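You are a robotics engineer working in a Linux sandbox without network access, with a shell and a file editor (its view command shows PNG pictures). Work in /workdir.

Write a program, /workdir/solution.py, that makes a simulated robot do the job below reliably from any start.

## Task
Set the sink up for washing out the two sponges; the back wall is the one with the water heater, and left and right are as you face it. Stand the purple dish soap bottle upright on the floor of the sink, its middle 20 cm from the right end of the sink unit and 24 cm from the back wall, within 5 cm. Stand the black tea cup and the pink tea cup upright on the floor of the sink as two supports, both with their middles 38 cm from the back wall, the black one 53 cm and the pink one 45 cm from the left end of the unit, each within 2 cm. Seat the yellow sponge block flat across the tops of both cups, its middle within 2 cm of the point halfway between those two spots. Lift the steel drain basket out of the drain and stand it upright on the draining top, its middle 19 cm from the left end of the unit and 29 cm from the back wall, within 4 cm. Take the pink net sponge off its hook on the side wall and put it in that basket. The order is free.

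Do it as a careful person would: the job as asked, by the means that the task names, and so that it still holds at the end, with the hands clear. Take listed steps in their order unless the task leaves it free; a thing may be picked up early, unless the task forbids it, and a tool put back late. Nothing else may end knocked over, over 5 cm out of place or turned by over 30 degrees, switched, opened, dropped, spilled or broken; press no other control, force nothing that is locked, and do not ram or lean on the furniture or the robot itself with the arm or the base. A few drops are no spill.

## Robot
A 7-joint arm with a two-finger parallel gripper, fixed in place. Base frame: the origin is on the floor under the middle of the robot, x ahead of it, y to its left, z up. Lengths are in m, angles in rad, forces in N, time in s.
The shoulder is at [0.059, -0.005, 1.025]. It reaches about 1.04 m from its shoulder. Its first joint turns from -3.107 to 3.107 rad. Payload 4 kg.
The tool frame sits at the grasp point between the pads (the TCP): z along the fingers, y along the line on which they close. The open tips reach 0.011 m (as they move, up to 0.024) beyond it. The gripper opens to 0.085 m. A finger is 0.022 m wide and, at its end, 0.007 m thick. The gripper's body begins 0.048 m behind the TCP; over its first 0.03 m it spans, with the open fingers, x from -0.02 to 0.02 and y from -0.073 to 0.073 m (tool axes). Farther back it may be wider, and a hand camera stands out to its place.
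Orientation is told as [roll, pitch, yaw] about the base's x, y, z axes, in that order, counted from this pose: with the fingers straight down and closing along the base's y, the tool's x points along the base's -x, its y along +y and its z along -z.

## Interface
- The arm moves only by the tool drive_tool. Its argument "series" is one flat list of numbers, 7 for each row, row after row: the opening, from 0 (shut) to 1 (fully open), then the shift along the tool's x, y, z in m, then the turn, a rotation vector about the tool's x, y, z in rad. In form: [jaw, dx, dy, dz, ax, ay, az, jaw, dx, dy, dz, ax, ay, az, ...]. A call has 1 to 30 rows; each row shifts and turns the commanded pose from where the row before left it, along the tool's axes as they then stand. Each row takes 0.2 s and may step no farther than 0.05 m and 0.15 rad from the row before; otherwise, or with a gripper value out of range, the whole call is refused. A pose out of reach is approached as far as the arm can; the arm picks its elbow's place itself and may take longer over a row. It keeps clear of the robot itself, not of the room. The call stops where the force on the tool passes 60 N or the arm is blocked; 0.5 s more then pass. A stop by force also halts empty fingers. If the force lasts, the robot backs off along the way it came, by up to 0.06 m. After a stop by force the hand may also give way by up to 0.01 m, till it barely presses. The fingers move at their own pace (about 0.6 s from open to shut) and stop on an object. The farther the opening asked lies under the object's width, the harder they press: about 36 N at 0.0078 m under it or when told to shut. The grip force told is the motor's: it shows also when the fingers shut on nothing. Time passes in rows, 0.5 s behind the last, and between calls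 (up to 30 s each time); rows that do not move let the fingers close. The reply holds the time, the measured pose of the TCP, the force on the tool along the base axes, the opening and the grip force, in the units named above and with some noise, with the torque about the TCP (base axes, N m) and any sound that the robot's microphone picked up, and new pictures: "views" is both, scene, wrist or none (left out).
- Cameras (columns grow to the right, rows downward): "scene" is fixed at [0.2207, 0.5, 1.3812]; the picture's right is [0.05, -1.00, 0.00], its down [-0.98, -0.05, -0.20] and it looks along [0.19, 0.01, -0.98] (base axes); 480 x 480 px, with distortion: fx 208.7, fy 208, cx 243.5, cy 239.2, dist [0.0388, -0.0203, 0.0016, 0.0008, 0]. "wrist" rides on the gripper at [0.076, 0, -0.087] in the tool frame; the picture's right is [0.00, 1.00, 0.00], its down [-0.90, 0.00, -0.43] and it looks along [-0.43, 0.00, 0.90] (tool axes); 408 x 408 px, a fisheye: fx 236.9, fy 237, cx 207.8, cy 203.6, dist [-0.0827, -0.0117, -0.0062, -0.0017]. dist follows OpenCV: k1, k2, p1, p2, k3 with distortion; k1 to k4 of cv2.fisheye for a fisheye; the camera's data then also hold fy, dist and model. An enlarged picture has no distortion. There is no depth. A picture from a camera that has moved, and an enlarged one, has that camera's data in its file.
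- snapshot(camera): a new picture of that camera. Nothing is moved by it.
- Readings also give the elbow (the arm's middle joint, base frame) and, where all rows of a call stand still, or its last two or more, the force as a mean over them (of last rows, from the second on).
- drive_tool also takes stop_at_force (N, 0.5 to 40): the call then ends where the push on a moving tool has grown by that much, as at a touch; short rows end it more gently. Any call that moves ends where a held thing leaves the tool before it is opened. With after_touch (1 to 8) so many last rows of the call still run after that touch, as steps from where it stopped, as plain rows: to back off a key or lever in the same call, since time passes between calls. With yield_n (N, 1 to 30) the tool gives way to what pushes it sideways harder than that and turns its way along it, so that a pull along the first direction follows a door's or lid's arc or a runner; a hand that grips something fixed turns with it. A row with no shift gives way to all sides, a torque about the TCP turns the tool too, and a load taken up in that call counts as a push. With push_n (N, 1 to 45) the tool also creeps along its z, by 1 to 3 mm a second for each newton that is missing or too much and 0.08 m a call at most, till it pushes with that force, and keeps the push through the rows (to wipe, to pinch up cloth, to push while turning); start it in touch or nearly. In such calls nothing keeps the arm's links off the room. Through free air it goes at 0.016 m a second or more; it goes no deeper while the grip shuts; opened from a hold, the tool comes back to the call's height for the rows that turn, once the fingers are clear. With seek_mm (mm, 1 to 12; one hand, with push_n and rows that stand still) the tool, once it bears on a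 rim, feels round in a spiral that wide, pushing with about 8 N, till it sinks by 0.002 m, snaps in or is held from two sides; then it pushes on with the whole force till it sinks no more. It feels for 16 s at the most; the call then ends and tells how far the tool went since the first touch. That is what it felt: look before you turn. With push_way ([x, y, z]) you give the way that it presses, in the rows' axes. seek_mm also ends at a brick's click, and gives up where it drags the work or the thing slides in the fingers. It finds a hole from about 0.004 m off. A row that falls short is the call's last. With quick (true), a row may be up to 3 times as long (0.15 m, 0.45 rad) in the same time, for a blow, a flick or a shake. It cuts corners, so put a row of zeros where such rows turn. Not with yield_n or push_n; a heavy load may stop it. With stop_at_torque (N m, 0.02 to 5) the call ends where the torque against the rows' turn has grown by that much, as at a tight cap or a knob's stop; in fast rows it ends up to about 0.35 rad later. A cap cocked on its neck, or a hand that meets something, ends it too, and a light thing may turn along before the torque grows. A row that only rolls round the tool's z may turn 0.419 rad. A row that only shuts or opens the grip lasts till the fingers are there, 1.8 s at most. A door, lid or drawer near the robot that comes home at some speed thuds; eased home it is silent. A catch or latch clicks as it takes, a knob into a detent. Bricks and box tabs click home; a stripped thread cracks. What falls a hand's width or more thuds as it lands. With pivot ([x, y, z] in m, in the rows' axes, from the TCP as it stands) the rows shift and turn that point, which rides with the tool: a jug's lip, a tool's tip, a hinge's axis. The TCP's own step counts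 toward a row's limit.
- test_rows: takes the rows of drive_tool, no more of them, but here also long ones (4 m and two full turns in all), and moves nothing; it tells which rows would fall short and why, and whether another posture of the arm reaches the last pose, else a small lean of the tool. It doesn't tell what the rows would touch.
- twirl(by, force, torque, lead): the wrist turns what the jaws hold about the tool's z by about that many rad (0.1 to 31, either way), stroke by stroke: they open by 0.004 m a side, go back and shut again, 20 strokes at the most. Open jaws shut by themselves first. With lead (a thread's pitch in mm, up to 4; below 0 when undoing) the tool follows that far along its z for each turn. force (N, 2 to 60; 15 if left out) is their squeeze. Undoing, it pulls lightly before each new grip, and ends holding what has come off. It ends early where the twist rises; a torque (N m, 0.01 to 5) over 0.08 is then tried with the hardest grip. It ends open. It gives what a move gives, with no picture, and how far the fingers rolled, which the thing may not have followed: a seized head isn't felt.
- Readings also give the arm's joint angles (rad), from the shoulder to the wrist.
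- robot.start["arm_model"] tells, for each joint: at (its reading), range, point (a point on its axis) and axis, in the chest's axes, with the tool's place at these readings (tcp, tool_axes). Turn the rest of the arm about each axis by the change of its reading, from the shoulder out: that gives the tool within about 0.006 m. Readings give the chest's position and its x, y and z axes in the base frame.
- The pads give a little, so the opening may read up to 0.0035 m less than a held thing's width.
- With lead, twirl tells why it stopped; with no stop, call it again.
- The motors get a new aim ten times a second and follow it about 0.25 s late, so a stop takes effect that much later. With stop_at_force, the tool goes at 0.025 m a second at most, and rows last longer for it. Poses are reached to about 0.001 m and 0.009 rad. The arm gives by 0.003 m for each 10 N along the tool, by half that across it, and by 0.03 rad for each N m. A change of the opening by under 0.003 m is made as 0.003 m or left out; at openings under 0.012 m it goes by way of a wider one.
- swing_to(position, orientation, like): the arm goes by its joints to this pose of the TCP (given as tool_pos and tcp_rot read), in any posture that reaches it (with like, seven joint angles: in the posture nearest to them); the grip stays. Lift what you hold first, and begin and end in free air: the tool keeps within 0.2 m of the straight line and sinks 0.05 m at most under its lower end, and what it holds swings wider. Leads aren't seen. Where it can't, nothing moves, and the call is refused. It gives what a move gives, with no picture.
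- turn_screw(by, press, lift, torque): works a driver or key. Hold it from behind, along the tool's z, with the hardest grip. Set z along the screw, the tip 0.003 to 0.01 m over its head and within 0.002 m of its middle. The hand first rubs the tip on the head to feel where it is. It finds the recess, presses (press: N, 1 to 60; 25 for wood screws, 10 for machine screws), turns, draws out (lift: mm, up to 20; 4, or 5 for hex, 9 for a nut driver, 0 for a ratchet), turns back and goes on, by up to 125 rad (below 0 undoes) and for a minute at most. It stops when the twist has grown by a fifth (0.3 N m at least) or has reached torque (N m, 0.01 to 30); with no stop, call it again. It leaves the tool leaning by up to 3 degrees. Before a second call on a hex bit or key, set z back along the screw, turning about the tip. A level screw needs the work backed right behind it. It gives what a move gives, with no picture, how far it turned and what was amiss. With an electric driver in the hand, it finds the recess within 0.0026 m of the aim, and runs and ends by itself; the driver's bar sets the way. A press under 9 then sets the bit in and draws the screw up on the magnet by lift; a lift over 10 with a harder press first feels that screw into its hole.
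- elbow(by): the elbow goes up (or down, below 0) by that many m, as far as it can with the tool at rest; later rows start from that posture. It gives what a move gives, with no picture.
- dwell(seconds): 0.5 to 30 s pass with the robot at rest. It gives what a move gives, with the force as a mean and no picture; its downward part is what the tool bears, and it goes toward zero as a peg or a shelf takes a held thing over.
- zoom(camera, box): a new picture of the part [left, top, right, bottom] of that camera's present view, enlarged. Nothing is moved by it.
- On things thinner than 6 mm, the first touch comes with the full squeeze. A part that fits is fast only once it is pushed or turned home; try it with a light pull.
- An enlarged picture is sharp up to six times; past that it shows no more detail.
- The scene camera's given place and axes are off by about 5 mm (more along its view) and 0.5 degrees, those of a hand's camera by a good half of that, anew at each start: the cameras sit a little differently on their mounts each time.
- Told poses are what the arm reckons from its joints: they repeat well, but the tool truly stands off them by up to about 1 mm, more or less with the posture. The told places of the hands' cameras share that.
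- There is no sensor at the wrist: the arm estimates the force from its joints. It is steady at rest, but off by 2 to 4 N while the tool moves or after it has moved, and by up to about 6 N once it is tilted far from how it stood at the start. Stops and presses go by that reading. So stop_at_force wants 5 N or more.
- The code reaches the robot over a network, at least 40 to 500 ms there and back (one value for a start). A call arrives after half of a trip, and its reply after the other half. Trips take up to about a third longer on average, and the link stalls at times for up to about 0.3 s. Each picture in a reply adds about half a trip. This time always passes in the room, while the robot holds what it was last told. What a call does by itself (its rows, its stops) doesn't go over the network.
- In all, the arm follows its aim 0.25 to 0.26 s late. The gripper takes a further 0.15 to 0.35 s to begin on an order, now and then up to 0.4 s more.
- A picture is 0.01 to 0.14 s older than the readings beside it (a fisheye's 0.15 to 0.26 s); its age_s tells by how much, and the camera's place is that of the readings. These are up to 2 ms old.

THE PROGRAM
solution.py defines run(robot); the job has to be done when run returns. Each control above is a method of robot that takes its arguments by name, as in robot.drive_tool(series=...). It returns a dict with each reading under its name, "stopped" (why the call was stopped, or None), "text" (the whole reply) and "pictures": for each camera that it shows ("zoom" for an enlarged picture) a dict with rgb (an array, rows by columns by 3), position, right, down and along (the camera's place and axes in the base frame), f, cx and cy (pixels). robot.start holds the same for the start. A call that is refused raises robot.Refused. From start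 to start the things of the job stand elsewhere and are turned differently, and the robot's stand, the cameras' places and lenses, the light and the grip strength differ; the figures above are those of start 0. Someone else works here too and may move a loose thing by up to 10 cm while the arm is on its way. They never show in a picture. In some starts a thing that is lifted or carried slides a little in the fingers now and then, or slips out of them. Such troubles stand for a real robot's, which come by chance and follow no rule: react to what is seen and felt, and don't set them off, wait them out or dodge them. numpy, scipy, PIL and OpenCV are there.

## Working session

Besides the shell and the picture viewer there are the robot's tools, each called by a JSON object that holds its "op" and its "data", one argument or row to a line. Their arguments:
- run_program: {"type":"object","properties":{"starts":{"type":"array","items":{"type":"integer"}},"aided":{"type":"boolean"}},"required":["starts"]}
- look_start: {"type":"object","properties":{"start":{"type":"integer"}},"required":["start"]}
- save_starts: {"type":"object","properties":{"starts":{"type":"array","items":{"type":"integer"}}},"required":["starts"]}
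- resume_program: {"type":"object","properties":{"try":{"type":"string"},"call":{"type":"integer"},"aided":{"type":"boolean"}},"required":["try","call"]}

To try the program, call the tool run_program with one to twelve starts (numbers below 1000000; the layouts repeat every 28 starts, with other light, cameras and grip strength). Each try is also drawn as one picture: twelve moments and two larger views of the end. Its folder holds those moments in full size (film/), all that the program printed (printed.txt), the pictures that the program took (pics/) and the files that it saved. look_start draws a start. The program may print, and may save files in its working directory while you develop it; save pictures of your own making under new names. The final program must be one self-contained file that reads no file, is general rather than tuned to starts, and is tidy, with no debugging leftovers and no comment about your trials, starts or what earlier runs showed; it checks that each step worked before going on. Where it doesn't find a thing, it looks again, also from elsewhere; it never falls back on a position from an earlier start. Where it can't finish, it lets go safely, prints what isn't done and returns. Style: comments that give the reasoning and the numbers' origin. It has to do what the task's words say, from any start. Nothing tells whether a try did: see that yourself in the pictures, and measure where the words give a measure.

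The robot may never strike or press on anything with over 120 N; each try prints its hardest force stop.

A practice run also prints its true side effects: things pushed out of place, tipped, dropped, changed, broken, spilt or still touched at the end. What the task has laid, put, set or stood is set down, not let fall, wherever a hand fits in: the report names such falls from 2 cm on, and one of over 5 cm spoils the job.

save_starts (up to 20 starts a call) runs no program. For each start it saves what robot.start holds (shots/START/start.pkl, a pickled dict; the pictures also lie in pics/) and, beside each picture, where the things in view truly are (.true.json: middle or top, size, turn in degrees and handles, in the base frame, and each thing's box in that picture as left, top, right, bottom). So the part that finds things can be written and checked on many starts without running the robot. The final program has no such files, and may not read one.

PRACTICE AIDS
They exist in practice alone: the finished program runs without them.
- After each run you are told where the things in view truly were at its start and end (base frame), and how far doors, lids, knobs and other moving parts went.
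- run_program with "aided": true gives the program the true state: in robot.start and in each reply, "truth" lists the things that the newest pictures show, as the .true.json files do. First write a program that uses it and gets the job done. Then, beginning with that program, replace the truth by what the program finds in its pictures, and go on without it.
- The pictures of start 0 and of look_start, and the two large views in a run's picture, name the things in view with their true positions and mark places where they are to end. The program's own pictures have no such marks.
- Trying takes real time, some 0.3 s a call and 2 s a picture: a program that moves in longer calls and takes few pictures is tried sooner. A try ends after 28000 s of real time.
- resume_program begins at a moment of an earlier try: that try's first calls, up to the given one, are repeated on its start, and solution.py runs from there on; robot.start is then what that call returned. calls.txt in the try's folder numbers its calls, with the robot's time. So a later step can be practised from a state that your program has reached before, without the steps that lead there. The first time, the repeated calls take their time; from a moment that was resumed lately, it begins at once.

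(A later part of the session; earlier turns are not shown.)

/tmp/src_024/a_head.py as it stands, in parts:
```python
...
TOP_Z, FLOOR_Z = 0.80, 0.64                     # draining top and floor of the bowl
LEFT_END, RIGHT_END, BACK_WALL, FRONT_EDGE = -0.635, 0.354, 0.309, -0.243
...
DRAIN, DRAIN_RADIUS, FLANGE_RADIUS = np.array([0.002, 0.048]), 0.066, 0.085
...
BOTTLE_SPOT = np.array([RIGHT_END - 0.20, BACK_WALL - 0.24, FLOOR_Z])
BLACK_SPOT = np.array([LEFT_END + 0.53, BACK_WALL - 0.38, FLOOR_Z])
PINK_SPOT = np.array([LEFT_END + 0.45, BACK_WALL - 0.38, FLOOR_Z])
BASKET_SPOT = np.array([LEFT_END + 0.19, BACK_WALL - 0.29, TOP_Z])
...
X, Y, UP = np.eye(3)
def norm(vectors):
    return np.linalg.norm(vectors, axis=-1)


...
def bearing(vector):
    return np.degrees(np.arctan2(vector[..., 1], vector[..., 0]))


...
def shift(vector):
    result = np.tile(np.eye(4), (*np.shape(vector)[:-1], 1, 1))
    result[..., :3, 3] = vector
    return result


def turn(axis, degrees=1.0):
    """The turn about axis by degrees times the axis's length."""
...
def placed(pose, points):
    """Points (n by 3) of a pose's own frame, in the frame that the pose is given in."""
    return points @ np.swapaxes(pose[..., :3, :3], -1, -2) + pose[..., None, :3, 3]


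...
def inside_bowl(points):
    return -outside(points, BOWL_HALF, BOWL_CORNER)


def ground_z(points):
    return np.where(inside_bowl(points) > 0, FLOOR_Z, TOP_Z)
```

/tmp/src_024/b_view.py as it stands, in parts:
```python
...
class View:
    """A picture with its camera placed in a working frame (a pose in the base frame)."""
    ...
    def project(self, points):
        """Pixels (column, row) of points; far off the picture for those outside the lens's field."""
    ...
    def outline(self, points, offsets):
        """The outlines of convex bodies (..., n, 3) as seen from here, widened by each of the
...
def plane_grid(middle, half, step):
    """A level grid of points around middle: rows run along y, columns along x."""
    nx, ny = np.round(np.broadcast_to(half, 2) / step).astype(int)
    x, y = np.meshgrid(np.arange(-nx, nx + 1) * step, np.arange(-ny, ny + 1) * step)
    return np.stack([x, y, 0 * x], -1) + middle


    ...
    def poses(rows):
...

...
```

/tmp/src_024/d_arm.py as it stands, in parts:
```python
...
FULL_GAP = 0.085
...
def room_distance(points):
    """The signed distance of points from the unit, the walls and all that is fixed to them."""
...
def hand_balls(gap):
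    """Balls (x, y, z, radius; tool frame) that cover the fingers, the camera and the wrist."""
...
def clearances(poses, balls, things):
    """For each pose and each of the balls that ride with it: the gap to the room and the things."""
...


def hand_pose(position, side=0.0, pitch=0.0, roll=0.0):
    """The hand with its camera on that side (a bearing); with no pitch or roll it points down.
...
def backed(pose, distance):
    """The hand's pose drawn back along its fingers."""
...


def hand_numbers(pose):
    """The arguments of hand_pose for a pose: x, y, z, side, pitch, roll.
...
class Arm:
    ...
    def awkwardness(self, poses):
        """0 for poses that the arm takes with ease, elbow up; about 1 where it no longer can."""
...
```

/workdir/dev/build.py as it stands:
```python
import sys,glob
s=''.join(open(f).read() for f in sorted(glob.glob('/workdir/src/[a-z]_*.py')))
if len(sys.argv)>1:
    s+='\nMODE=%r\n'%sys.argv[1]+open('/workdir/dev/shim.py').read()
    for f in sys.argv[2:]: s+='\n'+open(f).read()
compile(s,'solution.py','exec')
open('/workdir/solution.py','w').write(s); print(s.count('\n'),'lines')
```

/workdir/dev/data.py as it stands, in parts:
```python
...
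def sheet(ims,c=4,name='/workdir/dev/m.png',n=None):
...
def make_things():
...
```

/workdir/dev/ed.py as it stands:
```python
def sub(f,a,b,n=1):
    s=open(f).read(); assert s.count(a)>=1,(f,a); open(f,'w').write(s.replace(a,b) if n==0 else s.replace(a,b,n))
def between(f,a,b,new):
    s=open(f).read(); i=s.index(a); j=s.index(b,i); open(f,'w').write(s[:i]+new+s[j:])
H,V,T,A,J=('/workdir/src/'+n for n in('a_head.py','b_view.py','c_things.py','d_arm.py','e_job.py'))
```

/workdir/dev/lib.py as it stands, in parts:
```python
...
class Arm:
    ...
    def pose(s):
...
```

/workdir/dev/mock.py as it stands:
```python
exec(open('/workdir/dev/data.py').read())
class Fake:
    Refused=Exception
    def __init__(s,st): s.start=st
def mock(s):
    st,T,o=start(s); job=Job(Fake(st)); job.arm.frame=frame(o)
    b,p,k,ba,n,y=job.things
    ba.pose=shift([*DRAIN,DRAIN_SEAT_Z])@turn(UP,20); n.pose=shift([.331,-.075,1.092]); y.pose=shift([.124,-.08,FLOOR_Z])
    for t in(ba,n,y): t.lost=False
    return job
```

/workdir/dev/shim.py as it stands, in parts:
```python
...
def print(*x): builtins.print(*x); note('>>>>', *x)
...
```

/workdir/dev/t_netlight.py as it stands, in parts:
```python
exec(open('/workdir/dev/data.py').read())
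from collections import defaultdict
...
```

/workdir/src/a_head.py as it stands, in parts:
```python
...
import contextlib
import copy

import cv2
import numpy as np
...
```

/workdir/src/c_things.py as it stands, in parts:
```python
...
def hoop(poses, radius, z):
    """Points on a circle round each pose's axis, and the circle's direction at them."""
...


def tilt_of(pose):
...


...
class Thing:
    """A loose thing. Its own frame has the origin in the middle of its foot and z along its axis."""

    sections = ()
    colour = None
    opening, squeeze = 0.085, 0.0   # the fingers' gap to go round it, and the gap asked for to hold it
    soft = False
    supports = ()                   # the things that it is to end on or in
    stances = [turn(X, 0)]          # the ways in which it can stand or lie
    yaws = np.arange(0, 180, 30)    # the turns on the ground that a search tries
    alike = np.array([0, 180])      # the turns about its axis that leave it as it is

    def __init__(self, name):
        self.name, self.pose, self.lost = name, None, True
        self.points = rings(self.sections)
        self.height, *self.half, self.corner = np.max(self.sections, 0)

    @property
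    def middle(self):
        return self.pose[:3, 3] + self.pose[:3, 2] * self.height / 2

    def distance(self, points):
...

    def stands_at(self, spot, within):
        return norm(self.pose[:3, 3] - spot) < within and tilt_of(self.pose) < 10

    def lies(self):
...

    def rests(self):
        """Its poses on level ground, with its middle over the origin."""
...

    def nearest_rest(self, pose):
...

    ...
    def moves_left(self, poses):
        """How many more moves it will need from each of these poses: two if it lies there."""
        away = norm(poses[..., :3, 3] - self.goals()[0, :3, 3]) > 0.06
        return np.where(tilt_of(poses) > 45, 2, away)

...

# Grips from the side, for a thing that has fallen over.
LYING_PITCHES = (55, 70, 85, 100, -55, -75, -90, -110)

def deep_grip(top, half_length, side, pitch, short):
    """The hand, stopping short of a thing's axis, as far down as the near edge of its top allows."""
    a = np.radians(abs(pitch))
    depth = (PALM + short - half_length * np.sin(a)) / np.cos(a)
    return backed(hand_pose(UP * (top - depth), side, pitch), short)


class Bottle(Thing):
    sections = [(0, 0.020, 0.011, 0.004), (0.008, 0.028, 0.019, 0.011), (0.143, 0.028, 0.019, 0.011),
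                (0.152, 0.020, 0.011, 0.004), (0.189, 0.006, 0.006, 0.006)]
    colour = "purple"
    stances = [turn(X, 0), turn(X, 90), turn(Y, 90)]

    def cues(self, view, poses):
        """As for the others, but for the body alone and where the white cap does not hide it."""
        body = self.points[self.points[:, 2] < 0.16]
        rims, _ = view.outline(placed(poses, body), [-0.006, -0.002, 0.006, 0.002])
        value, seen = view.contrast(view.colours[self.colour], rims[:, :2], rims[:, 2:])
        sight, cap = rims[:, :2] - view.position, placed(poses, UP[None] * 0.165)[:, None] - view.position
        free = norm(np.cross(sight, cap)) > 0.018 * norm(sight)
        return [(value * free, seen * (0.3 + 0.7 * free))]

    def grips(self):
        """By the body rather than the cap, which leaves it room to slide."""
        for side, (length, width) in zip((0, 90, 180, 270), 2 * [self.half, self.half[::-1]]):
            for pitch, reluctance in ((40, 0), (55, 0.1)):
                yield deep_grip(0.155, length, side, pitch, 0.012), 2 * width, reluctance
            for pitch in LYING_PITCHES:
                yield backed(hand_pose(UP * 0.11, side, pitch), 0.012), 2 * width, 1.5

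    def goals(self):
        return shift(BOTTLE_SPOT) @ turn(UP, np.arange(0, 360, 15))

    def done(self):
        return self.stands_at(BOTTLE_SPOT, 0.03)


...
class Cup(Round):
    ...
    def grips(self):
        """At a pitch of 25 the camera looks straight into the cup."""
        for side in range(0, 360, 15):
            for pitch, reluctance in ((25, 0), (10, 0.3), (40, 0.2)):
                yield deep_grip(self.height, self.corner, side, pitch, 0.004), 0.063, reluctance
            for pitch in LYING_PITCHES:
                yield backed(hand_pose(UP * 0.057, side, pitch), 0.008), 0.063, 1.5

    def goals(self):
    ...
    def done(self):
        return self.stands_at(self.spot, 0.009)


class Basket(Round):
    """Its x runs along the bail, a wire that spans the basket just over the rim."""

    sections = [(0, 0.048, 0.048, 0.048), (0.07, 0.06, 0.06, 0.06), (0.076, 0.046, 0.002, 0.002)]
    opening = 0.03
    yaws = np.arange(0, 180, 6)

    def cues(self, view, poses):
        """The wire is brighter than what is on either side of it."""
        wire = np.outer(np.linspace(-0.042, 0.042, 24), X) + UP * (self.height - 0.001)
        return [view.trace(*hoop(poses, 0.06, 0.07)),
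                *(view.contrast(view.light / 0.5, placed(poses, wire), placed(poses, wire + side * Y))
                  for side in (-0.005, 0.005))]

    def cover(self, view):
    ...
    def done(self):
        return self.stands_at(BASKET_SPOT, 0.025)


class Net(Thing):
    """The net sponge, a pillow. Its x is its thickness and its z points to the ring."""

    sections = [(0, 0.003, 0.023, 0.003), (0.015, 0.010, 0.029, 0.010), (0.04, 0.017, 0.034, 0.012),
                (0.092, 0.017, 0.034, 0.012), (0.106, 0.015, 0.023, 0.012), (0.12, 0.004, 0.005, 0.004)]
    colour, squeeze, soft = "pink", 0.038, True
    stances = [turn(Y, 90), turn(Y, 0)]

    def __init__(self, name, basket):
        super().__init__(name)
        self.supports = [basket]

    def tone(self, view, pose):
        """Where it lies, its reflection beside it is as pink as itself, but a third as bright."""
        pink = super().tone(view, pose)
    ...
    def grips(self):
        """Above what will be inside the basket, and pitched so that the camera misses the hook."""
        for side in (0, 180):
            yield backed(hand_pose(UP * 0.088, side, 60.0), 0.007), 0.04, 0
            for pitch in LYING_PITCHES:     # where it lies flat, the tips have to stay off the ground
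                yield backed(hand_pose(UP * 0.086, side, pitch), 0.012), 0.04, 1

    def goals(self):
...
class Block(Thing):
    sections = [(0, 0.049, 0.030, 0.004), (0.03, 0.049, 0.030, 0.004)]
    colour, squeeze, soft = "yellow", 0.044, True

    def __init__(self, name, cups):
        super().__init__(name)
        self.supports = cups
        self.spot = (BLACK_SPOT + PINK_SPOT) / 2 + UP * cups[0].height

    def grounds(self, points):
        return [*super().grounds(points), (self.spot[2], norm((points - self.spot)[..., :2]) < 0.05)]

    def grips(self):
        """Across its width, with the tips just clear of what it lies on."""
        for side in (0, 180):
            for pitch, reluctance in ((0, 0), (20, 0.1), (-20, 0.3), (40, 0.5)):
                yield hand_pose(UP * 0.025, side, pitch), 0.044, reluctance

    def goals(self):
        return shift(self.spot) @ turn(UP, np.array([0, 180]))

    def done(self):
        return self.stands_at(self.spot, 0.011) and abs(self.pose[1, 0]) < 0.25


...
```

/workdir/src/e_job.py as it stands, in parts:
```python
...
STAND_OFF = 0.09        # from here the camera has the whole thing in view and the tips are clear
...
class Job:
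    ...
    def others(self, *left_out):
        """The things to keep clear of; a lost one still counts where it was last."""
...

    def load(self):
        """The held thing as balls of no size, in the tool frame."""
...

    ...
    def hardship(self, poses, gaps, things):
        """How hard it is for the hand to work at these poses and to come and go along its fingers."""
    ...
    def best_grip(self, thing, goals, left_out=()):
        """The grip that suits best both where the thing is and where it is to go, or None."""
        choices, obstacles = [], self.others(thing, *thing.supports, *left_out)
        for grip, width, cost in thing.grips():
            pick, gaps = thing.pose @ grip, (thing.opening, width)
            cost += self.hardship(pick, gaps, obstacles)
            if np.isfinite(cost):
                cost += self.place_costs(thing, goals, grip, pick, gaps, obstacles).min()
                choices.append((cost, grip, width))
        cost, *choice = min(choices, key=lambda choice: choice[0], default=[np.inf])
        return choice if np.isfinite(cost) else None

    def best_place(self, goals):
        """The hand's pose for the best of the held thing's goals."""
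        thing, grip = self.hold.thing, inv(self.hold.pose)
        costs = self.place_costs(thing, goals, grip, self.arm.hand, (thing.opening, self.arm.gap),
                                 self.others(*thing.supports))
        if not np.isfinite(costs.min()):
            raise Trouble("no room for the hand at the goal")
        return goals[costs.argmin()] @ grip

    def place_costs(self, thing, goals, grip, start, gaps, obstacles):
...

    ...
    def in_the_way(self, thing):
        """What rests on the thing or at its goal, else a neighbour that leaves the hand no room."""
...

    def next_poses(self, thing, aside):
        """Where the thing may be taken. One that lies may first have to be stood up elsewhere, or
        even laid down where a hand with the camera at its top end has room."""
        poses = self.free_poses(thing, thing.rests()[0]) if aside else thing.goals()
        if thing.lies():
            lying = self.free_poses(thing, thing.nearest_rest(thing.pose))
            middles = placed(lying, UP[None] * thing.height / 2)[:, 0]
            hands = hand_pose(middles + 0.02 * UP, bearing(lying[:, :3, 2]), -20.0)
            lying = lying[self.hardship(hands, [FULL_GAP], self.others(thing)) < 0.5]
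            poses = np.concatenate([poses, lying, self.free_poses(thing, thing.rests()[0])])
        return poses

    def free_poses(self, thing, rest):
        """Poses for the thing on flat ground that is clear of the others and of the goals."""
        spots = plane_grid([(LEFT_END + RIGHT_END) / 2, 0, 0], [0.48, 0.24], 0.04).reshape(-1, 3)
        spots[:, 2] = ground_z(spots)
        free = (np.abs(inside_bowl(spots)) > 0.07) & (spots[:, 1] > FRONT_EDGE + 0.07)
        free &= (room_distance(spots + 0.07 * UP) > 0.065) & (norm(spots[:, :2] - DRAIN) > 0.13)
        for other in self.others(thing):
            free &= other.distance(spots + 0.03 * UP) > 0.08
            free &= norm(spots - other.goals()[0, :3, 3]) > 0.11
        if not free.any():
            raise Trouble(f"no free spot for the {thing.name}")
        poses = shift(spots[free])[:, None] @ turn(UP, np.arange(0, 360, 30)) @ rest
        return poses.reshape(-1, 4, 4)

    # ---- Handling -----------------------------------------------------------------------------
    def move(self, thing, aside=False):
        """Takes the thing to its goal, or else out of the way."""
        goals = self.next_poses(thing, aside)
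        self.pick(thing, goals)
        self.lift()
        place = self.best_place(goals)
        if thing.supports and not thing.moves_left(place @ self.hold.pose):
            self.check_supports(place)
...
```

```bash
cd /workdir; python - <<'E'
exec(open('/workdir/dev/ed.py').read())
sub(T,'''    colour = None
    opening''','''    colour, spot = None, None       # the spot is where its foot is to end
    opening''')
sub(T,"norm(poses[..., :3, 3] - self.goals()[0, :3, 3]) > 0.06","norm(poses[..., :3, 3] - self.spot) > 0.07")
sub(T,'''    def stands_at(self, spot, within):
        return norm(self.pose[:3, 3] - spot) < within and tilt_of(self.pose) < 10
''','''    def at_spot(self, within):
        return norm(self.pose[:3, 3] - self.spot) < within and tilt_of(self.pose) < 10

    def goals(self):
        return shift(self.spot) @ turn(UP, self.goal_yaws)
''')
sub(T,'''    alike = np.array([0, 180])      # the turns about its axis that leave it as it is
''','''    alike = np.array([0, 180])      # the turns about its axis that leave it as it is
    goal_yaws = np.arange(0, 360, 15)
''')
sub(T,'''    def goals(self):
        return shift(BOTTLE_SPOT) @ turn(UP, np.arange(0, 360, 15))

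''','')
sub(T,"self.stands_at(BOTTLE_SPOT, 0.03)","self.at_spot(0.03)")
sub(T,'''    colour = "purple"
''','''    colour, spot = "purple", BOTTLE_SPOT
''')
sub(T,'''    def goals(self):
        return shift(self.spot) @ turn(UP, np.arange(0, 360, 15))

''','')
sub(T,"self.stands_at(self.spot, 0.009)","self.at_spot(0.009)")
sub(T,'''    def goals(self):
        """With the bail so, the hand that brings the net sponge has room over the bowl."""
        return shift(BASKET_SPOT) @ turn(UP, np.array([60, 75, 240, 255]))

''','')
sub(T,'''    opening = 0.03
    yaws = np.arange(0, 180, 6)
''','''    spot, opening = BASKET_SPOT, 0.03
    yaws = np.arange(0, 180, 6)
    goal_yaws = np.array([60, 75, 240, 255])    # so the hand with the net has room over the bowl
''')
sub(T,"self.stands_at(BASKET_SPOT, 0.025)","self.at_spot(0.025)")
sub(T,'''    colour, squeeze, soft = "pink", 0.038, True
''','''    colour, spot, squeeze, soft = "pink", BASKET_SPOT, 0.038, True
''')
sub(T,'''    def goals(self):
        return shift(self.spot) @ turn(UP, np.array([0, 180]))

''','')
sub(T,'''    colour, squeeze, soft = "yellow", 0.044, True
''','''    colour, squeeze, soft = "yellow", 0.044, True
    goal_yaws = np.array([0, 180])
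''')
sub(T,"self.stands_at(self.spot, 0.011)","self.at_spot(0.011)")
sub(J,'''            free &= norm(spots - other.goals()[0, :3, 3]) > 0.11
''','''        for other in self.things:
            free &= norm(spots - other.spot) > 0.11
''')
E
cat > dev/t_ly3.py <<'E'
exec(open('/workdir/dev/mock.py').read())
import sys
from multiprocessing import Pool
def one(a):
    name,trial=a; rng=np.random.default_rng(trial*7+name)
    job=mock(trial%28); b,p,k,ba,n,y=job.things; th=job.things[name]
    if name>0: b.pose=shift(BOTTLE_SPOT); b.lost=False
    else: p.pose=shift([-.40,-.12,TOP_Z]); k.pose=shift([-.53,-.12,TOP_Z])
    if name==2: p.pose=shift(PINK_SPOT)
    if name==4: ba.pose=shift(BASKET_SPOT)@turn(UP,60); p.pose=shift(PINK_SPOT); k.pose=shift(BLACK_SPOT)
    where='bowl' if trial%3 else 'top'
    while 1:
        xy=rng.uniform([-.62,-.22],[.3,.2]); P=shift([*xy,FLOOR_Z if where=='bowl' else TOP_Z])@turn(UP,rng.uniform(0,360))@th.rests()[0 if name==4 else 1]
        pts=placed(P,th.points); th.pose=P
        if room_distance(pts+.002*UP).min()>-.002 and (ground_z(pts)==(FLOOR_Z if where=='bowl' else TOP_Z)).all() and min(o.distance(pts).min() for o in job.others(th))>.003 and norm(xy-DRAIN)>.07: break
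    th.lost=False; steps=[]; t0=time.time()
    for _ in range(4):
        goals=job.next_poses(th,False); c=job.best_grip(th,goals)
        if not c: steps.append('neigh' if job.in_the_way(th) else 'none'); break
        grip,w=c; obs=job.others(th,*th.supports); pick=th.pose@grip; h=job.hardship(pick,(th.opening,w),obs)
        cs=job.place_costs(th,goals,grip,pick,(th.opening,w),obs); th.pose=goals[cs.argmin()]
        m=int(th.moves_left(th.pose)); steps.append('GSL'[m]+('!' if max(h,job.hardship(th.pose@grip,(th.opening,w),obs))>2.2 else ''))
        if m==0: break
    return name,where,' '.join(steps),(*xy.round(2).tolist(),int(bearing(P[:3,2]))),time.time()-t0
with Pool(2) as p: R=p.map(one,[(n,t) for n in(0,2,4) for t in range(36)])
from collections import Counter
for n in(0,2,4):
    for w in('top','bowl'):
        r=[x for x in R if x[0]==n and x[1]==w]; print(n,w,dict(Counter(x[2] for x in r)),[x[3] for x in r if 'none' in x[2]],'%.1fs'%max(x[4] for x in r))
E
time python dev/t_ly3.py
```

```text
0 top {'G!': 2, 'G': 3, 'none': 3, 'neigh': 4} [(-0.38, 0.15, 132), (-0.39, 0.17, 129), (-0.53, 0.07, 54)] 0.4s
0 bowl {'none': 5, 'S G': 6, 'neigh': 1, 'S! G': 1, 'G': 11} [(0.22, 0.04, 95), (-0.08, 0.02, 57), (0.06, 0.09, 14), (0.17, 0.08, 173), (0.06, 0.13, -2)] 0.3s
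2 top {'G': 6, 'S G': 4, 'L S G': 1, 'L! S G': 1} [] 2.2s
2 bowl {'G': 9, 'L S G': 1, 'S! G': 1, 'G!': 1, 'S G': 5, 'neigh': 5, 'L G': 2} [] 2.4s
4 top {'G': 7, 'L! G!': 1, 'none': 2, 'L G': 2} [(-0.57, 0.03, 123), (-0.39, 0.19, -34)] 0.3s
4 bowl {'G': 8, 'none': 4, 'neigh': 9, 'L L L L': 3} [(-0.04, 0.11, 2), (0.1, -0.0, -13), (0.2, 0.09, 130), (-0.09, 0.12, 172)] 0.3s
real	0m30.301s
user	0m54.918s
sys	0m3.071s
```

```bash
cd /workdir; cat > dev/t_ly4.py <<'E'
exec(open('/workdir/dev/mock.py').read())
def show(job,th,goals):
    obs=job.others(th,*th.supports)
    for grip,w,c in th.grips():
        pick=th.pose@grip; balls=np.vstack([hand_balls(g) for g in (th.opening,w)]); line=backed(pick,np.linspace(0,STAND_OFF,4)); room=clearances(line,balls,obs)
        if room.min()>-.02: print('   hand',hand_numbers(pick)[3:].round(),'grip',hand_numbers(grip)[3:].round(),'room %.3f ball %d step %d aw %.1f'%(room.min(),room.min(0).argmin()%25,room.min(1).argmin(),job.arm.awkwardness(line).max()),'pick %.1f'%job.hardship(pick,(th.opening,w),obs),'goal %.1f'%job.hardship(goals@grip,(th.opening,w),obs).min())
for name,cases in((4,[(-.04,.11,2),(.1,0,-13),(.2,.09,130),(-.1,.03,180),(-.45,-.12,180)]),(0,[(.22,.04,95),(-.08,.02,57),(.17,.08,173)])):
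  for x,y_,a in cases:
    job=mock(3); b,p,k,ba,n,y=job.things; th=job.things[name]
    if name: b.pose=shift(BOTTLE_SPOT); ba.pose=shift(BASKET_SPOT)@turn(UP,60); p.pose=shift(PINK_SPOT); k.pose=shift(BLACK_SPOT)
    R=th.rests()[0 if name==4 else 1]; th.pose=shift([x,y_,ground_z(np.array([x,y_,0]))])@turn(UP,a-bearing(R[:3,2]))@R
    print(th.name,x,y_,a); show(job,th,th.goals())
E
python dev/t_ly4.py
```

```text
net sponge -0.04 0.11 2
   hand [  2. -20.  -0.] grip [ 0. 70. -0.] room -0.015 ball 15 step 3 aw 2.2 pick inf goal 0.0
net sponge 0.1 0 -13
   hand [-13. -30.  -0.] grip [ 0. 60. -0.] room -0.017 ball 24 step 3 aw 0.1 pick inf goal 0.0
   hand [-13. -20.  -0.] grip [ 0. 70. -0.] room -0.011 ball 12 step 0 aw 0.0 pick inf goal 0.0
   hand [-13.  -5.  -0.] grip [ 0. 85. -0.] room -0.015 ball 12 step 0 aw 0.0 pick inf goal 0.2
   hand [-13.  10.  -0.] grip [  0. 100.  -0.] room -0.014 ball 12 step 0 aw 0.0 pick inf goal inf
   hand [167.  15.   0.] grip [180. -75.  -0.] room -0.012 ball 4 step 0 aw 0.0 pick inf goal 0.2
   hand [167.   0.   0.] grip [180. -90.  -0.] room -0.016 ball 4 step 2 aw 0.0 pick inf goal inf
   hand [167. -20.   0.] grip [ 180. -110.   -0.] room -0.009 ball 7 step 3 aw 0.0 pick inf goal inf
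net sponge 0.2 0.09 130
net sponge -0.1 0.03 180
   hand [180. -30.  -0.] grip [ 0. 60. -0.] room -0.016 ball 16 step 3 aw 0.0 pick inf goal 0.0
   hand [180. -20.  -0.] grip [ 0. 70. -0.] room 0.006 ball 1 step 0 aw 0.0 pick 1.6 goal 0.0
   hand [180.  -5.  -0.] grip [ 0. 85. -0.] room 0.006 ball 12 step 0 aw 0.0 pick 1.8 goal 0.2
   hand [180.  10.  -0.] grip [  0. 100.  -0.] room -0.005 ball 23 step 2 aw 0.0 pick inf goal inf
   hand [-0. 35.  0.] grip [180. -55.  -0.] room -0.003 ball 4 step 0 aw 0.0 pick inf goal 0.0
   hand [-0. 15.  0.] grip [180. -75.  -0.] room 0.006 ball 0 step 0 aw 0.0 pick 1.0 goal 0.2
   hand [0. 0. 0.] grip [180. -90.  -0.] room -0.004 ball 15 step 3 aw 0.0 pick inf goal inf
net sponge -0.45 -0.12 180
   hand [180.  -5.  -0.] grip [ 0. 85. -0.] room 0.007 ball 1 step 0 aw 0.0 pick 0.5 goal 0.2
   hand [180.  10.  -0.] grip [  0. 100.  -0.] room 0.007 ball 0 step 0 aw 0.0 pick 0.6 goal inf
   hand [-0. 15.  0.] grip [180. -75.  -0.] room 0.006 ball 0 step 0 aw 0.3 pick 2.8 goal 0.2
   hand [0. 0. 0.] grip [180. -90.  -0.] room 0.008 ball 0 step 0 aw 0.0 pick 0.4 goal inf
   hand [  0. -20.   0.] grip [ 180. -110.   -0.] room 0.006 ball 1 step 0 aw 0.0 pick 0.8 goal inf
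soap bottle 0.22 0.04 95
   hand [-85.  15.   0.] grip [ 90. -75.  -0.] room -0.019 ball 24 step 3 aw 10.1 pick inf goal 0.2
   hand [-85.   0.   0.] grip [ 90. -90.  -0.] room -0.006 ball 12 step 0 aw 1.4 pick inf goal 2.3
   hand [-85. -20.   0.] grip [  90. -110.   -0.] room -0.009 ball 12 step 0 aw 0.2 pick inf goal inf
   hand [95. -5. -0.] grip [-90.  85.  -0.] room -0.005 ball 4 step 0 aw 2.9 pick inf goal 1.6
   hand [95. 10. -0.] grip [-90. 100.  -0.] room -0.007 ball 4 step 0 aw 0.0 pick inf goal inf
soap bottle -0.08 0.02 57
   hand [237.   0.   0.] grip [ 90. -90.  -0.] room -0.014 ball 20 step 3 aw 0.3 pick inf goal 2.3
   hand [237. -20.   0.] grip [  90. -110.   -0.] room 0.010 ball 1 step 0 aw 0.1 pick 0.5 goal inf
   hand [57. 10. -0.] grip [-90. 100.  -0.] room -0.005 ball 18 step 2 aw 0.0 pick inf goal inf
soap bottle 0.17 0.08 173
   hand [-7. 15.  0.] grip [ 90. -75.  -0.] room -0.009 ball 15 step 3 aw 0.5 pick inf goal 0.2
   hand [-7.  0.  0.] grip [ 90. -90.  -0.] room -0.004 ball 22 step 1 aw 1.0 pick inf goal 2.3
   hand [ -7. -20.   0.] grip [  90. -110.   -0.] room -0.008 ball 16 step 2 aw 3.9 pick inf goal inf
   hand [173. -50.  -0.] grip [-90.  40.  -0.] room -0.000 ball 24 step 3 aw 1.1 pick inf goal 0.0
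   hand [173. -20.  -0.] grip [-90.  70.  -0.] room -0.009 ball 24 step 2 aw 0.4 pick inf goal 0.0
   hand [173.  -5.  -0.] grip [-90.  85.  -0.] room -0.010 ball 22 step 1 aw 0.8 pick inf goal 1.6
   hand [173.  10.  -0.] grip [-90. 100.  -0.] room -0.009 ball 7 step 2 aw 2.1 pick inf goal inf
```

```bash
cd /workdir; python - <<'E'
exec(open('/workdir/dev/ed.py').read())
between(T,'# Grips from the side, for a thing','def deep_grip','''def lying_grips(heights, side, short, width):
    """Grips for a thing that has fallen over: across its axis, leaning to either end or aside."""
    pitches = (55, 70, 85, 100, -55, -75, -90, -110)
    for height, pitch, aside in itertools.product(heights, pitches, (0, -20, 20)):
        yield backed(hand_pose(UP * height, side + aside, pitch), short), width, abs(aside) / 40


''')
sub(H,"import copy\n","import copy\nimport itertools\n")
sub(T,'''            for pitch, reluctance in ((40, 0), (55, 0.1)):
                yield deep_grip(0.155, length, side, pitch, 0.012), 2 * width, reluctance
            for pitch in LYING_PITCHES:
                yield backed(hand_pose(UP * 0.11, side, pitch), 0.012), 2 * width, 1.5
''','''            if self.lies():
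                yield from lying_grips((0.115, 0.07), side, 0.012, 2 * width)
                continue
            for pitch, reluctance in ((40, 0), (55, 0.1)):
                yield deep_grip(0.155, length, side, pitch, 0.012), 2 * width, reluctance
''')
sub(T,'''        for side in range(0, 360, 15):
            for pitch, reluctance in ((25, 0), (10, 0.3), (40, 0.2)):
                yield deep_grip(self.height, self.corner, side, pitch, 0.004), 0.063, reluctance
            for pitch in LYING_PITCHES:
                yield backed(hand_pose(UP * 0.057, side, pitch), 0.008), 0.063, 1.5
''','''        if self.lies():
            yield from lying_grips([0.057], bearing(self.pose[2]) + 180, 0.008, 0.063)
            yield from lying_grips([0.057], bearing(self.pose[2]), 0.008, 0.063)
            return
        for side in range(0, 360, 15):
            for pitch, reluctance in ((25, 0), (10, 0.3), (40, 0.2)):
                yield deep_grip(self.height, self.corner, side, pitch, 0.004), 0.063, reluctance
''')
sub(T,'''            yield backed(hand_pose(UP * 0.088, side, 60.0), 0.007), 0.04, 0
            for pitch in LYING_PITCHES:     # where it lies flat, the tips have to stay off the ground
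                yield backed(hand_pose(UP * 0.086, side, pitch), 0.012), 0.04, 1
''','''            if self.lies():
                yield from lying_grips((0.086, 0.06), side, 0.012, 0.04)
            else:
                yield backed(hand_pose(UP * 0.088, side, 60.0), 0.007), 0.04, 0
''')
sub(J,'''            middles = placed(lying, UP[None] * thing.height / 2)[:, 0]
            hands = hand_pose(middles + 0.02 * UP, bearing(lying[:, :3, 2]), -20.0)
''','''            ends = placed(lying, UP[None] * 0.75 * thing.height)[:, 0]
            hands = hand_pose(ends + 0.015 * UP, bearing(lying[:, :3, 2]), -20.0)
''')
E
time python dev/t_ly3.py
```

```text
0 top {'G': 5, 'none': 2, 'S G': 2, 'G!': 2, 'neigh': 1} [(-0.38, 0.15, 132), (-0.39, 0.17, 129)] 1.1s
0 bowl {'G!': 4, 'S G': 4, 'neigh': 1, 'S! G': 1, 'G': 14} [] 1.2s
2 top {'G': 6, 'S G': 4, 'L S G': 1, 'L! S G': 1} [] 1.2s
2 bowl {'G': 8, 'L S G': 2, 'neigh': 6, 'S G': 7, 'L! G': 1} [] 1.2s
4 top {'G': 8, 'L G': 2, 'none': 1, 'G!': 1} [(-0.39, 0.19, -34)] 0.4s
4 bowl {'G': 10, 'neigh': 8, 'G!': 2, 'none': 2, 'L L L L': 2} [(0.2, 0.09, 130), (-0.09, 0.12, 172)] 0.6s
real	0m26.094s
user	0m48.585s
sys	0m2.691s
```

```bash
cd /workdir; python - <<'E'
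exec(open('/workdir/dev/ed.py').read())
between(J,'    def next_poses(','    # ---- Handling','''    def next_poses(self, thing, aside):
        """Where the thing may be taken. One that lies may first have to be stood up elsewhere, or
        even laid down where there is more room."""
        poses = [self.free_poses(thing, thing.rests()[0]) if aside else thing.goals()]
        if thing.lies():
            poses += [self.free_poses(thing, rest)
                      for rest in (thing.rests()[0], thing.nearest_rest(thing.pose))]
        return np.concatenate(poses)

    def free_poses(self, thing, rest):
        """Poses for the thing on flat ground that is clear of the others and of the goals."""
        spots = plane_grid([(LEFT_END + RIGHT_END) / 2, 0, 0], [0.48, 0.24], 0.04).reshape(-1, 3)
        spots[:, 2] = ground_z(spots)
        free = (np.abs(inside_bowl(spots)) > 0.07) & (spots[:, 1] > FRONT_EDGE + 0.07)
        free &= (room_distance(spots + 0.07 * UP) > 0.065) & (norm(spots[:, :2] - DRAIN) > 0.13)
        for other in self.others(thing):
            free &= other.distance(spots + 0.03 * UP) > 0.08
        for other in self.things:
            free &= norm(spots - other.spot) > 0.11
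        poses = shift(spots[free])[:, None] @ turn(UP, np.arange(0, 360, 30)) @ rest
        poses = poses.reshape(-1, 4, 4)
        if len(poses) and tilt_of(rest) > 45:
            # To stand it up from there, the hand has to fit in with its camera at the top end.
            ends = placed(poses, UP[None] * 0.75 * thing.height)[:, 0]
            hands = hand_pose(ends + 0.015 * UP, bearing(poses[:, :3, 2]), -20.0)
            poses = poses[self.hardship(hands, [FULL_GAP], self.others(thing)) < 0.5]
        return poses

''')
sub(T,'''        if self.lies():
            yield from lying_grips([0.057], bearing(self.pose[2]) + 180, 0.008, 0.063)
            yield from lying_grips([0.057], bearing(self.pose[2]), 0.008, 0.063)
            return
''','''        if self.lies():
            for side in bearing(self.pose[2]) + self.alike[::180]:
                yield from lying_grips([0.057], side, 0.008, 0.063)
            return
'''.replace("bearing(self.pose[2]) + self.alike[::180]","bearing(self.pose[2]) + np.array([0, 180])"))
sub(J,"cost += self.place_costs(thing, goals, grip, pick, gaps, obstacles).min()","cost += self.place_costs(thing, goals, grip, pick, gaps, obstacles).min(initial=np.inf)")
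sub(J,"        if not np.isfinite(costs.min()):","        if not np.isfinite(costs).any():")
E
python - <<'E'
exec(open('/workdir/dev/mock.py').read())
job=mock(3); th=job.things[0]; th.pose=shift([-.5,0,TOP_Z])
g=np.zeros((0,4,4))
try: print(job.best_grip(th,g))
except Exception as e: import traceback; traceback.print_exc()
E
time python dev/t_ly3.py
```

```text
None
0 top {'G': 5, 'none': 2, 'S G': 2, 'G!': 2, 'neigh': 1} [(-0.38, 0.15, 132), (-0.39, 0.17, 129)] 1.2s
0 bowl {'G!': 4, 'S G': 4, 'neigh': 1, 'S! G': 1, 'G': 14} [] 1.3s
2 top {'G': 6, 'S G': 4, 'L S G': 1, 'L! S G': 1} [] 1.3s
2 bowl {'G': 8, 'L S G': 2, 'neigh': 6, 'S G': 7, 'L! G': 1} [] 1.3s
4 top {'G': 8, 'L G': 2, 'none': 1, 'G!': 1} [(-0.39, 0.19, -34)] 0.4s
4 bowl {'G': 10, 'neigh': 8, 'G!': 2, 'none': 2, 'L G': 2} [(0.2, 0.09, 130), (-0.09, 0.12, 172)] 0.5s
real	0m25.942s
user	0m47.052s
sys	0m3.162s
```

```bash
cd /workdir; python dev/t_find.py cup 2>&1 | tail -18 | cut -c1-150; cat > dev/mkresume.py <<'E'
import sys,pickle
run,i,lost=sys.argv[1],int(sys.argv[2]),sys.argv[3:]
e=pickle.load(open(f'/workdir/runs/{run}/log.pkl','rb'))[i]
open('/workdir/dev/x4.py','w').write('''
FRAME=np.array(%r)
POSES={k:np.array(v) for k,v in %r.items()}
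def before_run(job):
    job.arm.frame=FRAME
    job.robot.start=dict(job.robot.start,arm_model=dict(point=[[0,0,0],[0.0625,-0.0048,0]]))
    job.arm.reply=job.robot.dwell(seconds=.5)
    for t in job.things: t.pose=POSES[t.name]; t.lost=any(n in t.name for n in %r)
    job.find_unit=lambda: None
    survey=job.survey
    def skip(): job.survey=survey
    job.survey=skip
    job.run()
'''%(e['frame'].tolist(),{k:v.tolist() for k,v in e['poses'].items()},lost))
E
python dev/mkresume.py 024_start30 36 cup; python dev/build.py log dev/x4.py
```

```text
LOW 013_start20 45 black cup 0.28 seen 0.38
LOW 013_start25 45 black cup 0.24 seen 0.35
black cup     close_in3 n=14 0.57/0.68 bias [-1  1  0  0] max [3 5 0 0] rival 0.57 margin 0.04 t 0.3
black cup     close_in4 n=22 0.51/0.75 bias [-1  1  0  0] max [6 5 0 0] rival 0.60 margin 0.03 t 0.3
black cup     close_in5 n=22 0.52/0.78 bias [-1  1  0  0] max [4 5 0 0] rival 0.65 margin -0.07 t 0.4
black cup     move      n=18 0.49/0.72 bias [-1  1  0  0] max [5 5 0 0] rival 0.60 margin -0.11 t 0.3
black cup     survey0   n=18 0.55/0.63 bias [-1  0  0  0] max [6 5 0 0] rival 0.44 margin 0.14 t 0.7
black cup     surveyE   n= 5 0.24/0.37 bias [-3  4  0  0] max [7 7 0 0] rival 0.66 margin -0.37 t 1.4
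pink cup      close_in3 n=17 0.53/0.65 bias [-1  1  0  0] max [3 5 0 0] rival 0.47 margin 0.10 t 0.4
pink cup      close_in4 n=19 0.66/0.74 bias [-1  1  0  0] max [4 4 0 0] rival 0.52 margin 0.15 t 0.4
pink cup      close_in5 n=19 0.71/0.79 bias [-1  1  0  0] max [4 4 0 0] rival 0.39 margin 0.32 t 0.4
pink cup      move      n=18 0.73/0.78 bias [-1  1  0  0] max [4 4 0 0] rival 0.33 margin 0.45 t 0.2
pink cup      survey0   n=18 0.67/0.73 bias [-2  2  0  0] max [5 5 0 0] rival 0.39 margin 0.35 t 0.7
pink cup      surveyE   n= 5 0.45/0.48 bias [-1  2  0  0] max [6 5 0 0] rival 0.42 margin 0.06 t 1.1
black cup false: [(0.66, '20', 45, [0.13, -0.06, 0.67]), (0.6, '18', 23, [-0.1, -0.17, 0.67]), (0.59, '13', 18, [-0.49, -0.18, 0.83]), (0.59, '20', 23
1604 lines
```

{"op": "resume_program", "data": {
  "try": "024_start30",
  "call": 112,
  "aided": true
}}

```text
start 30: the program ran to its end; ended at 1495 s after 640 calls; force stops 0; side effects: none; picture: runs/025_start30/film.png
truly, at the start (base frame, m): dish soap bottle middle [0.136, 0.646, 0.894], turned -36.0 degrees; sink bowl top [0.485, 0.279, 0.64], turned -45.0 degrees; tea cup middle [0.035, 0.573, 0.839], turned -45.0 degrees; tea cup middle [0.116, 0.505, 0.839], turned 2.0 degrees; kitchen sponge middle [0.516, 0.134, 0.655]; drain basket middle [0.52, 0.311, 0.588], turned -25.0 degrees; draining top top [0.127, 0.58, 0.8], turned -45.0 degrees; net sponge middle [0.662, -0.005, 1.163], turned -40.0 degrees; heater outlet hose middle [0.483, 0.453, 0.988], turned to 0.0 degrees (shut 0.0, open 40.0); heater ignition button middle [0.451, 0.522, 1.093], slid to -0.0 (shut 0.0, open 0.005); heater temperature dial middle [0.462, 0.533, 1.093], turned to 100.0 degrees (shut 0.0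, open 200.0); cold tap spout middle [0.676, 0.344, 0.922], turned to 0.0 degrees (shut 0.0, open 100.0); heater water valve middle [0.655, 0.47, 1.049], turned to 180.0 degrees (shut 0.0, open 180.0); cold tap handle middle [0.693, 0.431, 1.042], turned to 0.0 degrees (shut 0.0, open 150.0); heater capacity slider middle [0.459, 0.576, 1.018], slid to 0.032 (shut 0.0, open 0.032)
truly, at the end (base frame, m): dish soap bottle middle [0.65, 0.215, 0.734], turned -33.0 degrees; sink bowl top [0.485, 0.279, 0.64], turned -45.0 degrees; tea cup middle [0.366, 0.303, 0.679], turned -174.0 degrees; tea cup middle [0.314, 0.357, 0.679], turned 6.0 degrees; kitchen sponge middle [0.337, 0.333, 0.733]; drain basket middle [0.192, 0.605, 0.838], turned 15.0 degrees; draining top top [0.127, 0.58, 0.8], turned -45.0 degrees; net sponge middle [0.205, 0.572, 0.877], turned 106.0 degrees; heater outlet lever middle [0.513, 0.338, 0.94], turned to 0.0 degrees (shut 0.0, open 70.0); heater outlet hose middle [0.483, 0.453, 0.988], turned to 0.0 degrees (shut 0.0, open 40.0); heater ignition button middle [0.451, 0.522, 1.093], slid to -0.0 (shut 0.0, open 0.005); heater temperature dial middle [0.462, 0.533, 1.093], turned to 100.0 degrees (shut 0.0, open 200.0); heater water valve middle [0.655, 0.47, 1.049], turned to 180.0 degrees (shut 0.0, open 180.0); cold tap spout middle [0.676, 0.344, 0.922], turned to 0.0 degrees (shut 0.0, open 100.0)
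truly, parts that move: heater outlet hose turns from 0 (shut) to 40 (open) degrees: 0 at the start, 0 to 0 on the way, 0 at the end; heater ignition button slides from 0 (shut) to 5 (open) mm: -0 at the start, -0 to -0 on the way, -0 at the end; heater temperature dial turns from 0 (shut) to 200 (open) degrees: 100 at the start, 100 to 100 on the way, 100 at the end; cold tap spout turns from 0 (shut) to 100 (open) degrees: 0 at the start, 0 to 0 on the way, 0 at the end; heater water valve turns from 0 (shut) to 180 (open) degrees: 180 at the start, 180 to 180 on the way, 180 at the end; cold tap handle turns from 0 (shut) to 150 (open) degrees: 0 at the start, 0 to 0 on the way, 0 at the end; heater capacity slider slides from 0 (shut) to 32 (open) mm: 32 at the start, 32 to 32 on the way, 32 at the end; heater battery drawer slides from 0 (shut) to 85 (open) mm: 0 at the start, 0 to 0 on the way, 0 at the end
pink cup: no room for the hand
pink cup: no room for the hand
pink cup: no room for the hand
pink cup: no room for the hand
pink cup: no room for the hand
pink cup: no room for the hand
pink cup: no room for the hand
pink cup: no room for the hand
black cup: could not get the fingers round it
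black cup: could not get the fingers round it
black cup: could not get the fingers round it
black cup: could not get the fingers round it
black cup: could not get the fingers round it
black cup: could not get the fingers round it
black cup: could not get the fingers round it
black cup: it slipped out of the fingers
All is in place.
```

```bash
cd /workdir; f=runs/025_start30/out.txt; grep -n "^move\|^>>>>\|^survey" $f | tr '\n' ';' | sed 's/could not get the fingers round it/CNG/g; s/no room for the hand/NR/g; s/ cup//g' | cut -c1-1500; echo; n=$(grep -n "^>>>> black" $f | head -1 | cut -d: -f1); sed -n "$((n-32)),${n}p" $f | sed -E 's/ q \[[^]]*\]//; s/ el \S+//; s/ gap / /; s/ err .*//' | cut -c1-150;  sed -n "2,24p" $f | sed -E 's/ q \[[^]]*\]//; s/ el \S+//; s/ gap / /; s/ err .*//' | grep -v drive_tool| cut -c1-150
```

```text
24:move black;26:>>>> pink: NR;32:move black;34:>>>> pink: NR;39:move black;41:>>>> pink: NR;46:move black;48:>>>> pink: NR;53:move black;55:>>>> pink: NR;60:move black;62:>>>> pink: NR;67:move black;69:>>>> pink: NR;74:move black;76:>>>> pink: NR;77:move pink;117:move black;213:move black;251:>>>> black: CNG;260:move black;300:>>>> black: CNG;314:move black;358:>>>> black: CNG;371:move black;428:>>>> black: CNG;437:move black;481:>>>> black: CNG;499:move black;568:>>>> black: CNG;583:move black;642:>>>> black: CNG;643:move drain basket;682:move net sponge;729:survey ;740:move pink;775:move black;853:move black;880:>>>> black: it slipped out of the fingers;893:move pink;940:move black;983:move black;1020:survey ;1032:move pink;1075:move yellow sponge;1127:survey ;1139:>>>> All is in place.;

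   at black cup [-0.405 -0.058  0.827] 63.0 tilt 86 scores [0.39] [0.48 0.45 0.34]
  #115 drive_tool t=439 [ -0.329  -0.096   0.876 152.351  31.802   1.333] 0.0853 0.0 F [-3.1  0.2  0.5] 
  #116 look 37 close_in:black cup
   at black cup [-0.406 -0.066  0.827] 75.0 tilt 86 scores [0.37] [0.41 0.37 0.28]
  #117 drive_tool t=442 [ -0.346  -0.082   0.837 164.349  31.407   2.161] 0.0853 0.0 F [-0.7 -0.5 -1.1] 
  #118 look 38 close_in:black cup
   at black cup [-0.406 -0.083  0.827] 113.0 tilt 86 scores [0.52] [0.52 0.48 0.19]
  #119 drive_tool t=445 [ -0.311  -0.122   0.914 144.39   31.628  -0.462] 0.0853 0.1 F [-2.1 -0.1 -1.2] 
  #120 drive_tool t=448 [ -0.31   -0.101   0.914 113.991  15.699  -0.447] 0.0853 0.0 F [ 0.   0.5 -1.3] 
  #121 drive_tool t=451 [-0.309 -0.081  0.914 84.031  0.286 -0.115] 0.0853 0.0 F [-1.2  0.4 -1.4] 
  #122 drive_tool t=455 [ -0.307  -0.04    0.915  22.738 -31.685  -0.257] 0.0853 0.0 F [-1.6  2.5 -0.1] 
close_in black cup
  #123 look 39 close_in:black cup
   at black cup [-0.419 -0.09   0.827] 103.0 tilt 86 scores [0.57] [0.64 0.35 0.33]
  #124 drive_tool t=456 [ -0.307  -0.041   0.914  22.853 -31.57   -0.257] 0.0853 0.0 F [-1.3  1.3 -1.7] 
  #125 drive_tool t=458 [ -0.314  -0.066   0.914  12.974 -31.398  -0.   ] 0.0853 0.0 F [-2.1  1.2 -1.6] 
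close_in black cup
  #126 look 40 close_in:black cup
   at black cup [-0.419 -0.08   0.827] 89.0 tilt 86 scores [0.5] [0.64 0.5  0.35]
  #127 drive_tool t=461 [ -0.335  -0.082   0.876  -0.805 -31.515   1.182] 0.0853 0.1 F [-2.1 -0.7 -0.5] 
  #128 look 41 close_in:black cup
   at black cup [-0.333 -0.085  0.827] 87.0 tilt 86 scores [0.39] [0.7  0.34 0.24]
  #129 drive_tool t=464 [ -0.313  -0.066   0.914  12.712 -31.799  -0.256] 0.0853 0.0 F [-1.8  0.  -1.7] 
  #130 drive_tool t=468 [ -0.348  -0.071   0.917  67.958 -26.413  -0.106] 0.0853 0.0 F [-1.5  1.8 -1.2] 
      ARM NEAR 0.038 elbow [-0.26 -0.23  1.31] wrist [-0.3   0.06  1.19]
  #131 drive_tool t=471 [ -0.383  -0.076   0.92  122.008 -21.601   0.055] 0.0853 0.0 F [ 1.6  1.1 -1.5] 
      ARM NEAR 0.043 elbow [-0.31 -0.25  1.3 ] wrist [-0.44  0.02  1.21]
  #132 drive_tool t=475 [ -0.417  -0.081   0.925 177.023 -16.387  -0.39 ] 0.0853 0.1 F [ 1.4  1.3 -1.6] 
close_in black cup
  #133 look 42 close_in:black cup
   at black cup [-0.408 -0.079  0.827] 88.0 tilt 86 scores [0.47] [0.73 0.36 0.33]
  #134 drive_tool t=476 [ -0.417  -0.081   0.925 177.023 -16.387  -0.39 ] 0.0853 0.1 F [ 1.7  1.5 -1.7] 
>>>> black cup: could not get the fingers round it
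search pink cup
  #5 look 0 search:pink cup
   unseen black cup scores [0.05] [0.45 0.36 0.33] 
   at pink cup [-0.148 -0.069  0.64 ] -9.0 tilt 0 scores [0.15] [0.67 0.4  0.37]
  #8 elbow t=224 [ -0.173  -0.1     0.873 112.143  20.512   0.493] 0.0848 0.0 F [-0.8 -0.4 -0.5] 
  #10 elbow t=230 [ -0.13   -0.085   0.862 146.084  25.21    0.482] 0.0848 0.1 F [-0.6 -0.3 -0.4] 
  #12 look 1 search:pink cup
   unseen black cup scores [0.07] [0.55 0.52 0.47] 
  #15 look 2 search:pink cup
   at black cup [-0.202 -0.055  0.667] -16.0 tilt 86 scores [0.09] [0.7  0.38 0.3 ]
  #17 look 3 search:pink cup
   at black cup [-0.224 -0.131  0.667] 167.0 tilt 86 scores [0.17] [0.69 0.64 0.48]
move black cup
```

```bash
cd /workdir; cat > dev/ov.py <<'E'
"""overlay: python dev/ov.py RUN name idx... : the pose believed AFTER the look (red) and truth centre (green)"""
exec(open('/workdir/dev/data.py').read())
import sys
L=pickle.load(open(f'/workdir/runs/{sys.argv[1]}/log.pkl','rb')); th=[t for t in make_things() if sys.argv[2] in t.name][0]; ims=[]
for i in map(int,sys.argv[3:]):
    e=L[i]; v=View(e['picture'],e['frame'],e['gap']); th.pose=L[i+1]['poses'][th.name]; k=2
    im=cv2.resize(np.uint8((e['picture']['rgb']/255.)**.8*255),None,fx=k,fy=k,interpolation=cv2.INTER_CUBIC)
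    for c in (v.outline(placed(th.pose,th.points),[0])[0][0],hoop(th.pose,th.corner,th.height)[0]):
        cv2.polylines(im,[np.int32(v.project(c)*k+k/2-.5)],True,(255,0,0),1,cv2.LINE_AA)
    cv2.putText(im,'%d %s'%(i,e['tag']),(5,25),0,.8,(255,255,0),2); ims.append(im[:680])
sheet(ims,4,n=460)
E
grep -n "look\|set_down\|let_go" runs/025_start30/out.txt | sed -n '14,42p' | tr '\n' ';' | sed 's/ cup//g; s/   */ /g'; python dev/ov.py 025_start30 black 1 3 33 34 35 36 37 38 39 40 41 42
```

```text
91: #38 look 13 close_in:pink;96: #40 look 14 pick:pink;99: #42 look 15 lift:pink;105: #44 look 16 carry:pink;109:set_down pink;112:let_go pink;115: #49 look 17 move:pink;123: #53 look 18 close_in:black;127: #55 look 19 close_in:black;131: #57 look 20 close_in:black;134: #59 look 21 pick:black;137: #61 look 22 lift:black;150: #70 look 23 carry:black;154: #72 look 24 carry:black;158: #74 look 25 carry:black;161:set_down black;166:let_go black;170: #80 look 26 move:black;178: #86 look 27 search:black;182: #89 look 28 search:black;185: #91 look 29 search:black;188: #93 look 30 search:black;193: #97 look 31 search:black;198: #101 look 32 search:black;203: #105 look 33 search:black;208: #109 look 34 search:black;211: #111 look 35 search:black;218: #114 look 36 close_in:black;221: #116 look 37 close_in:black;
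```

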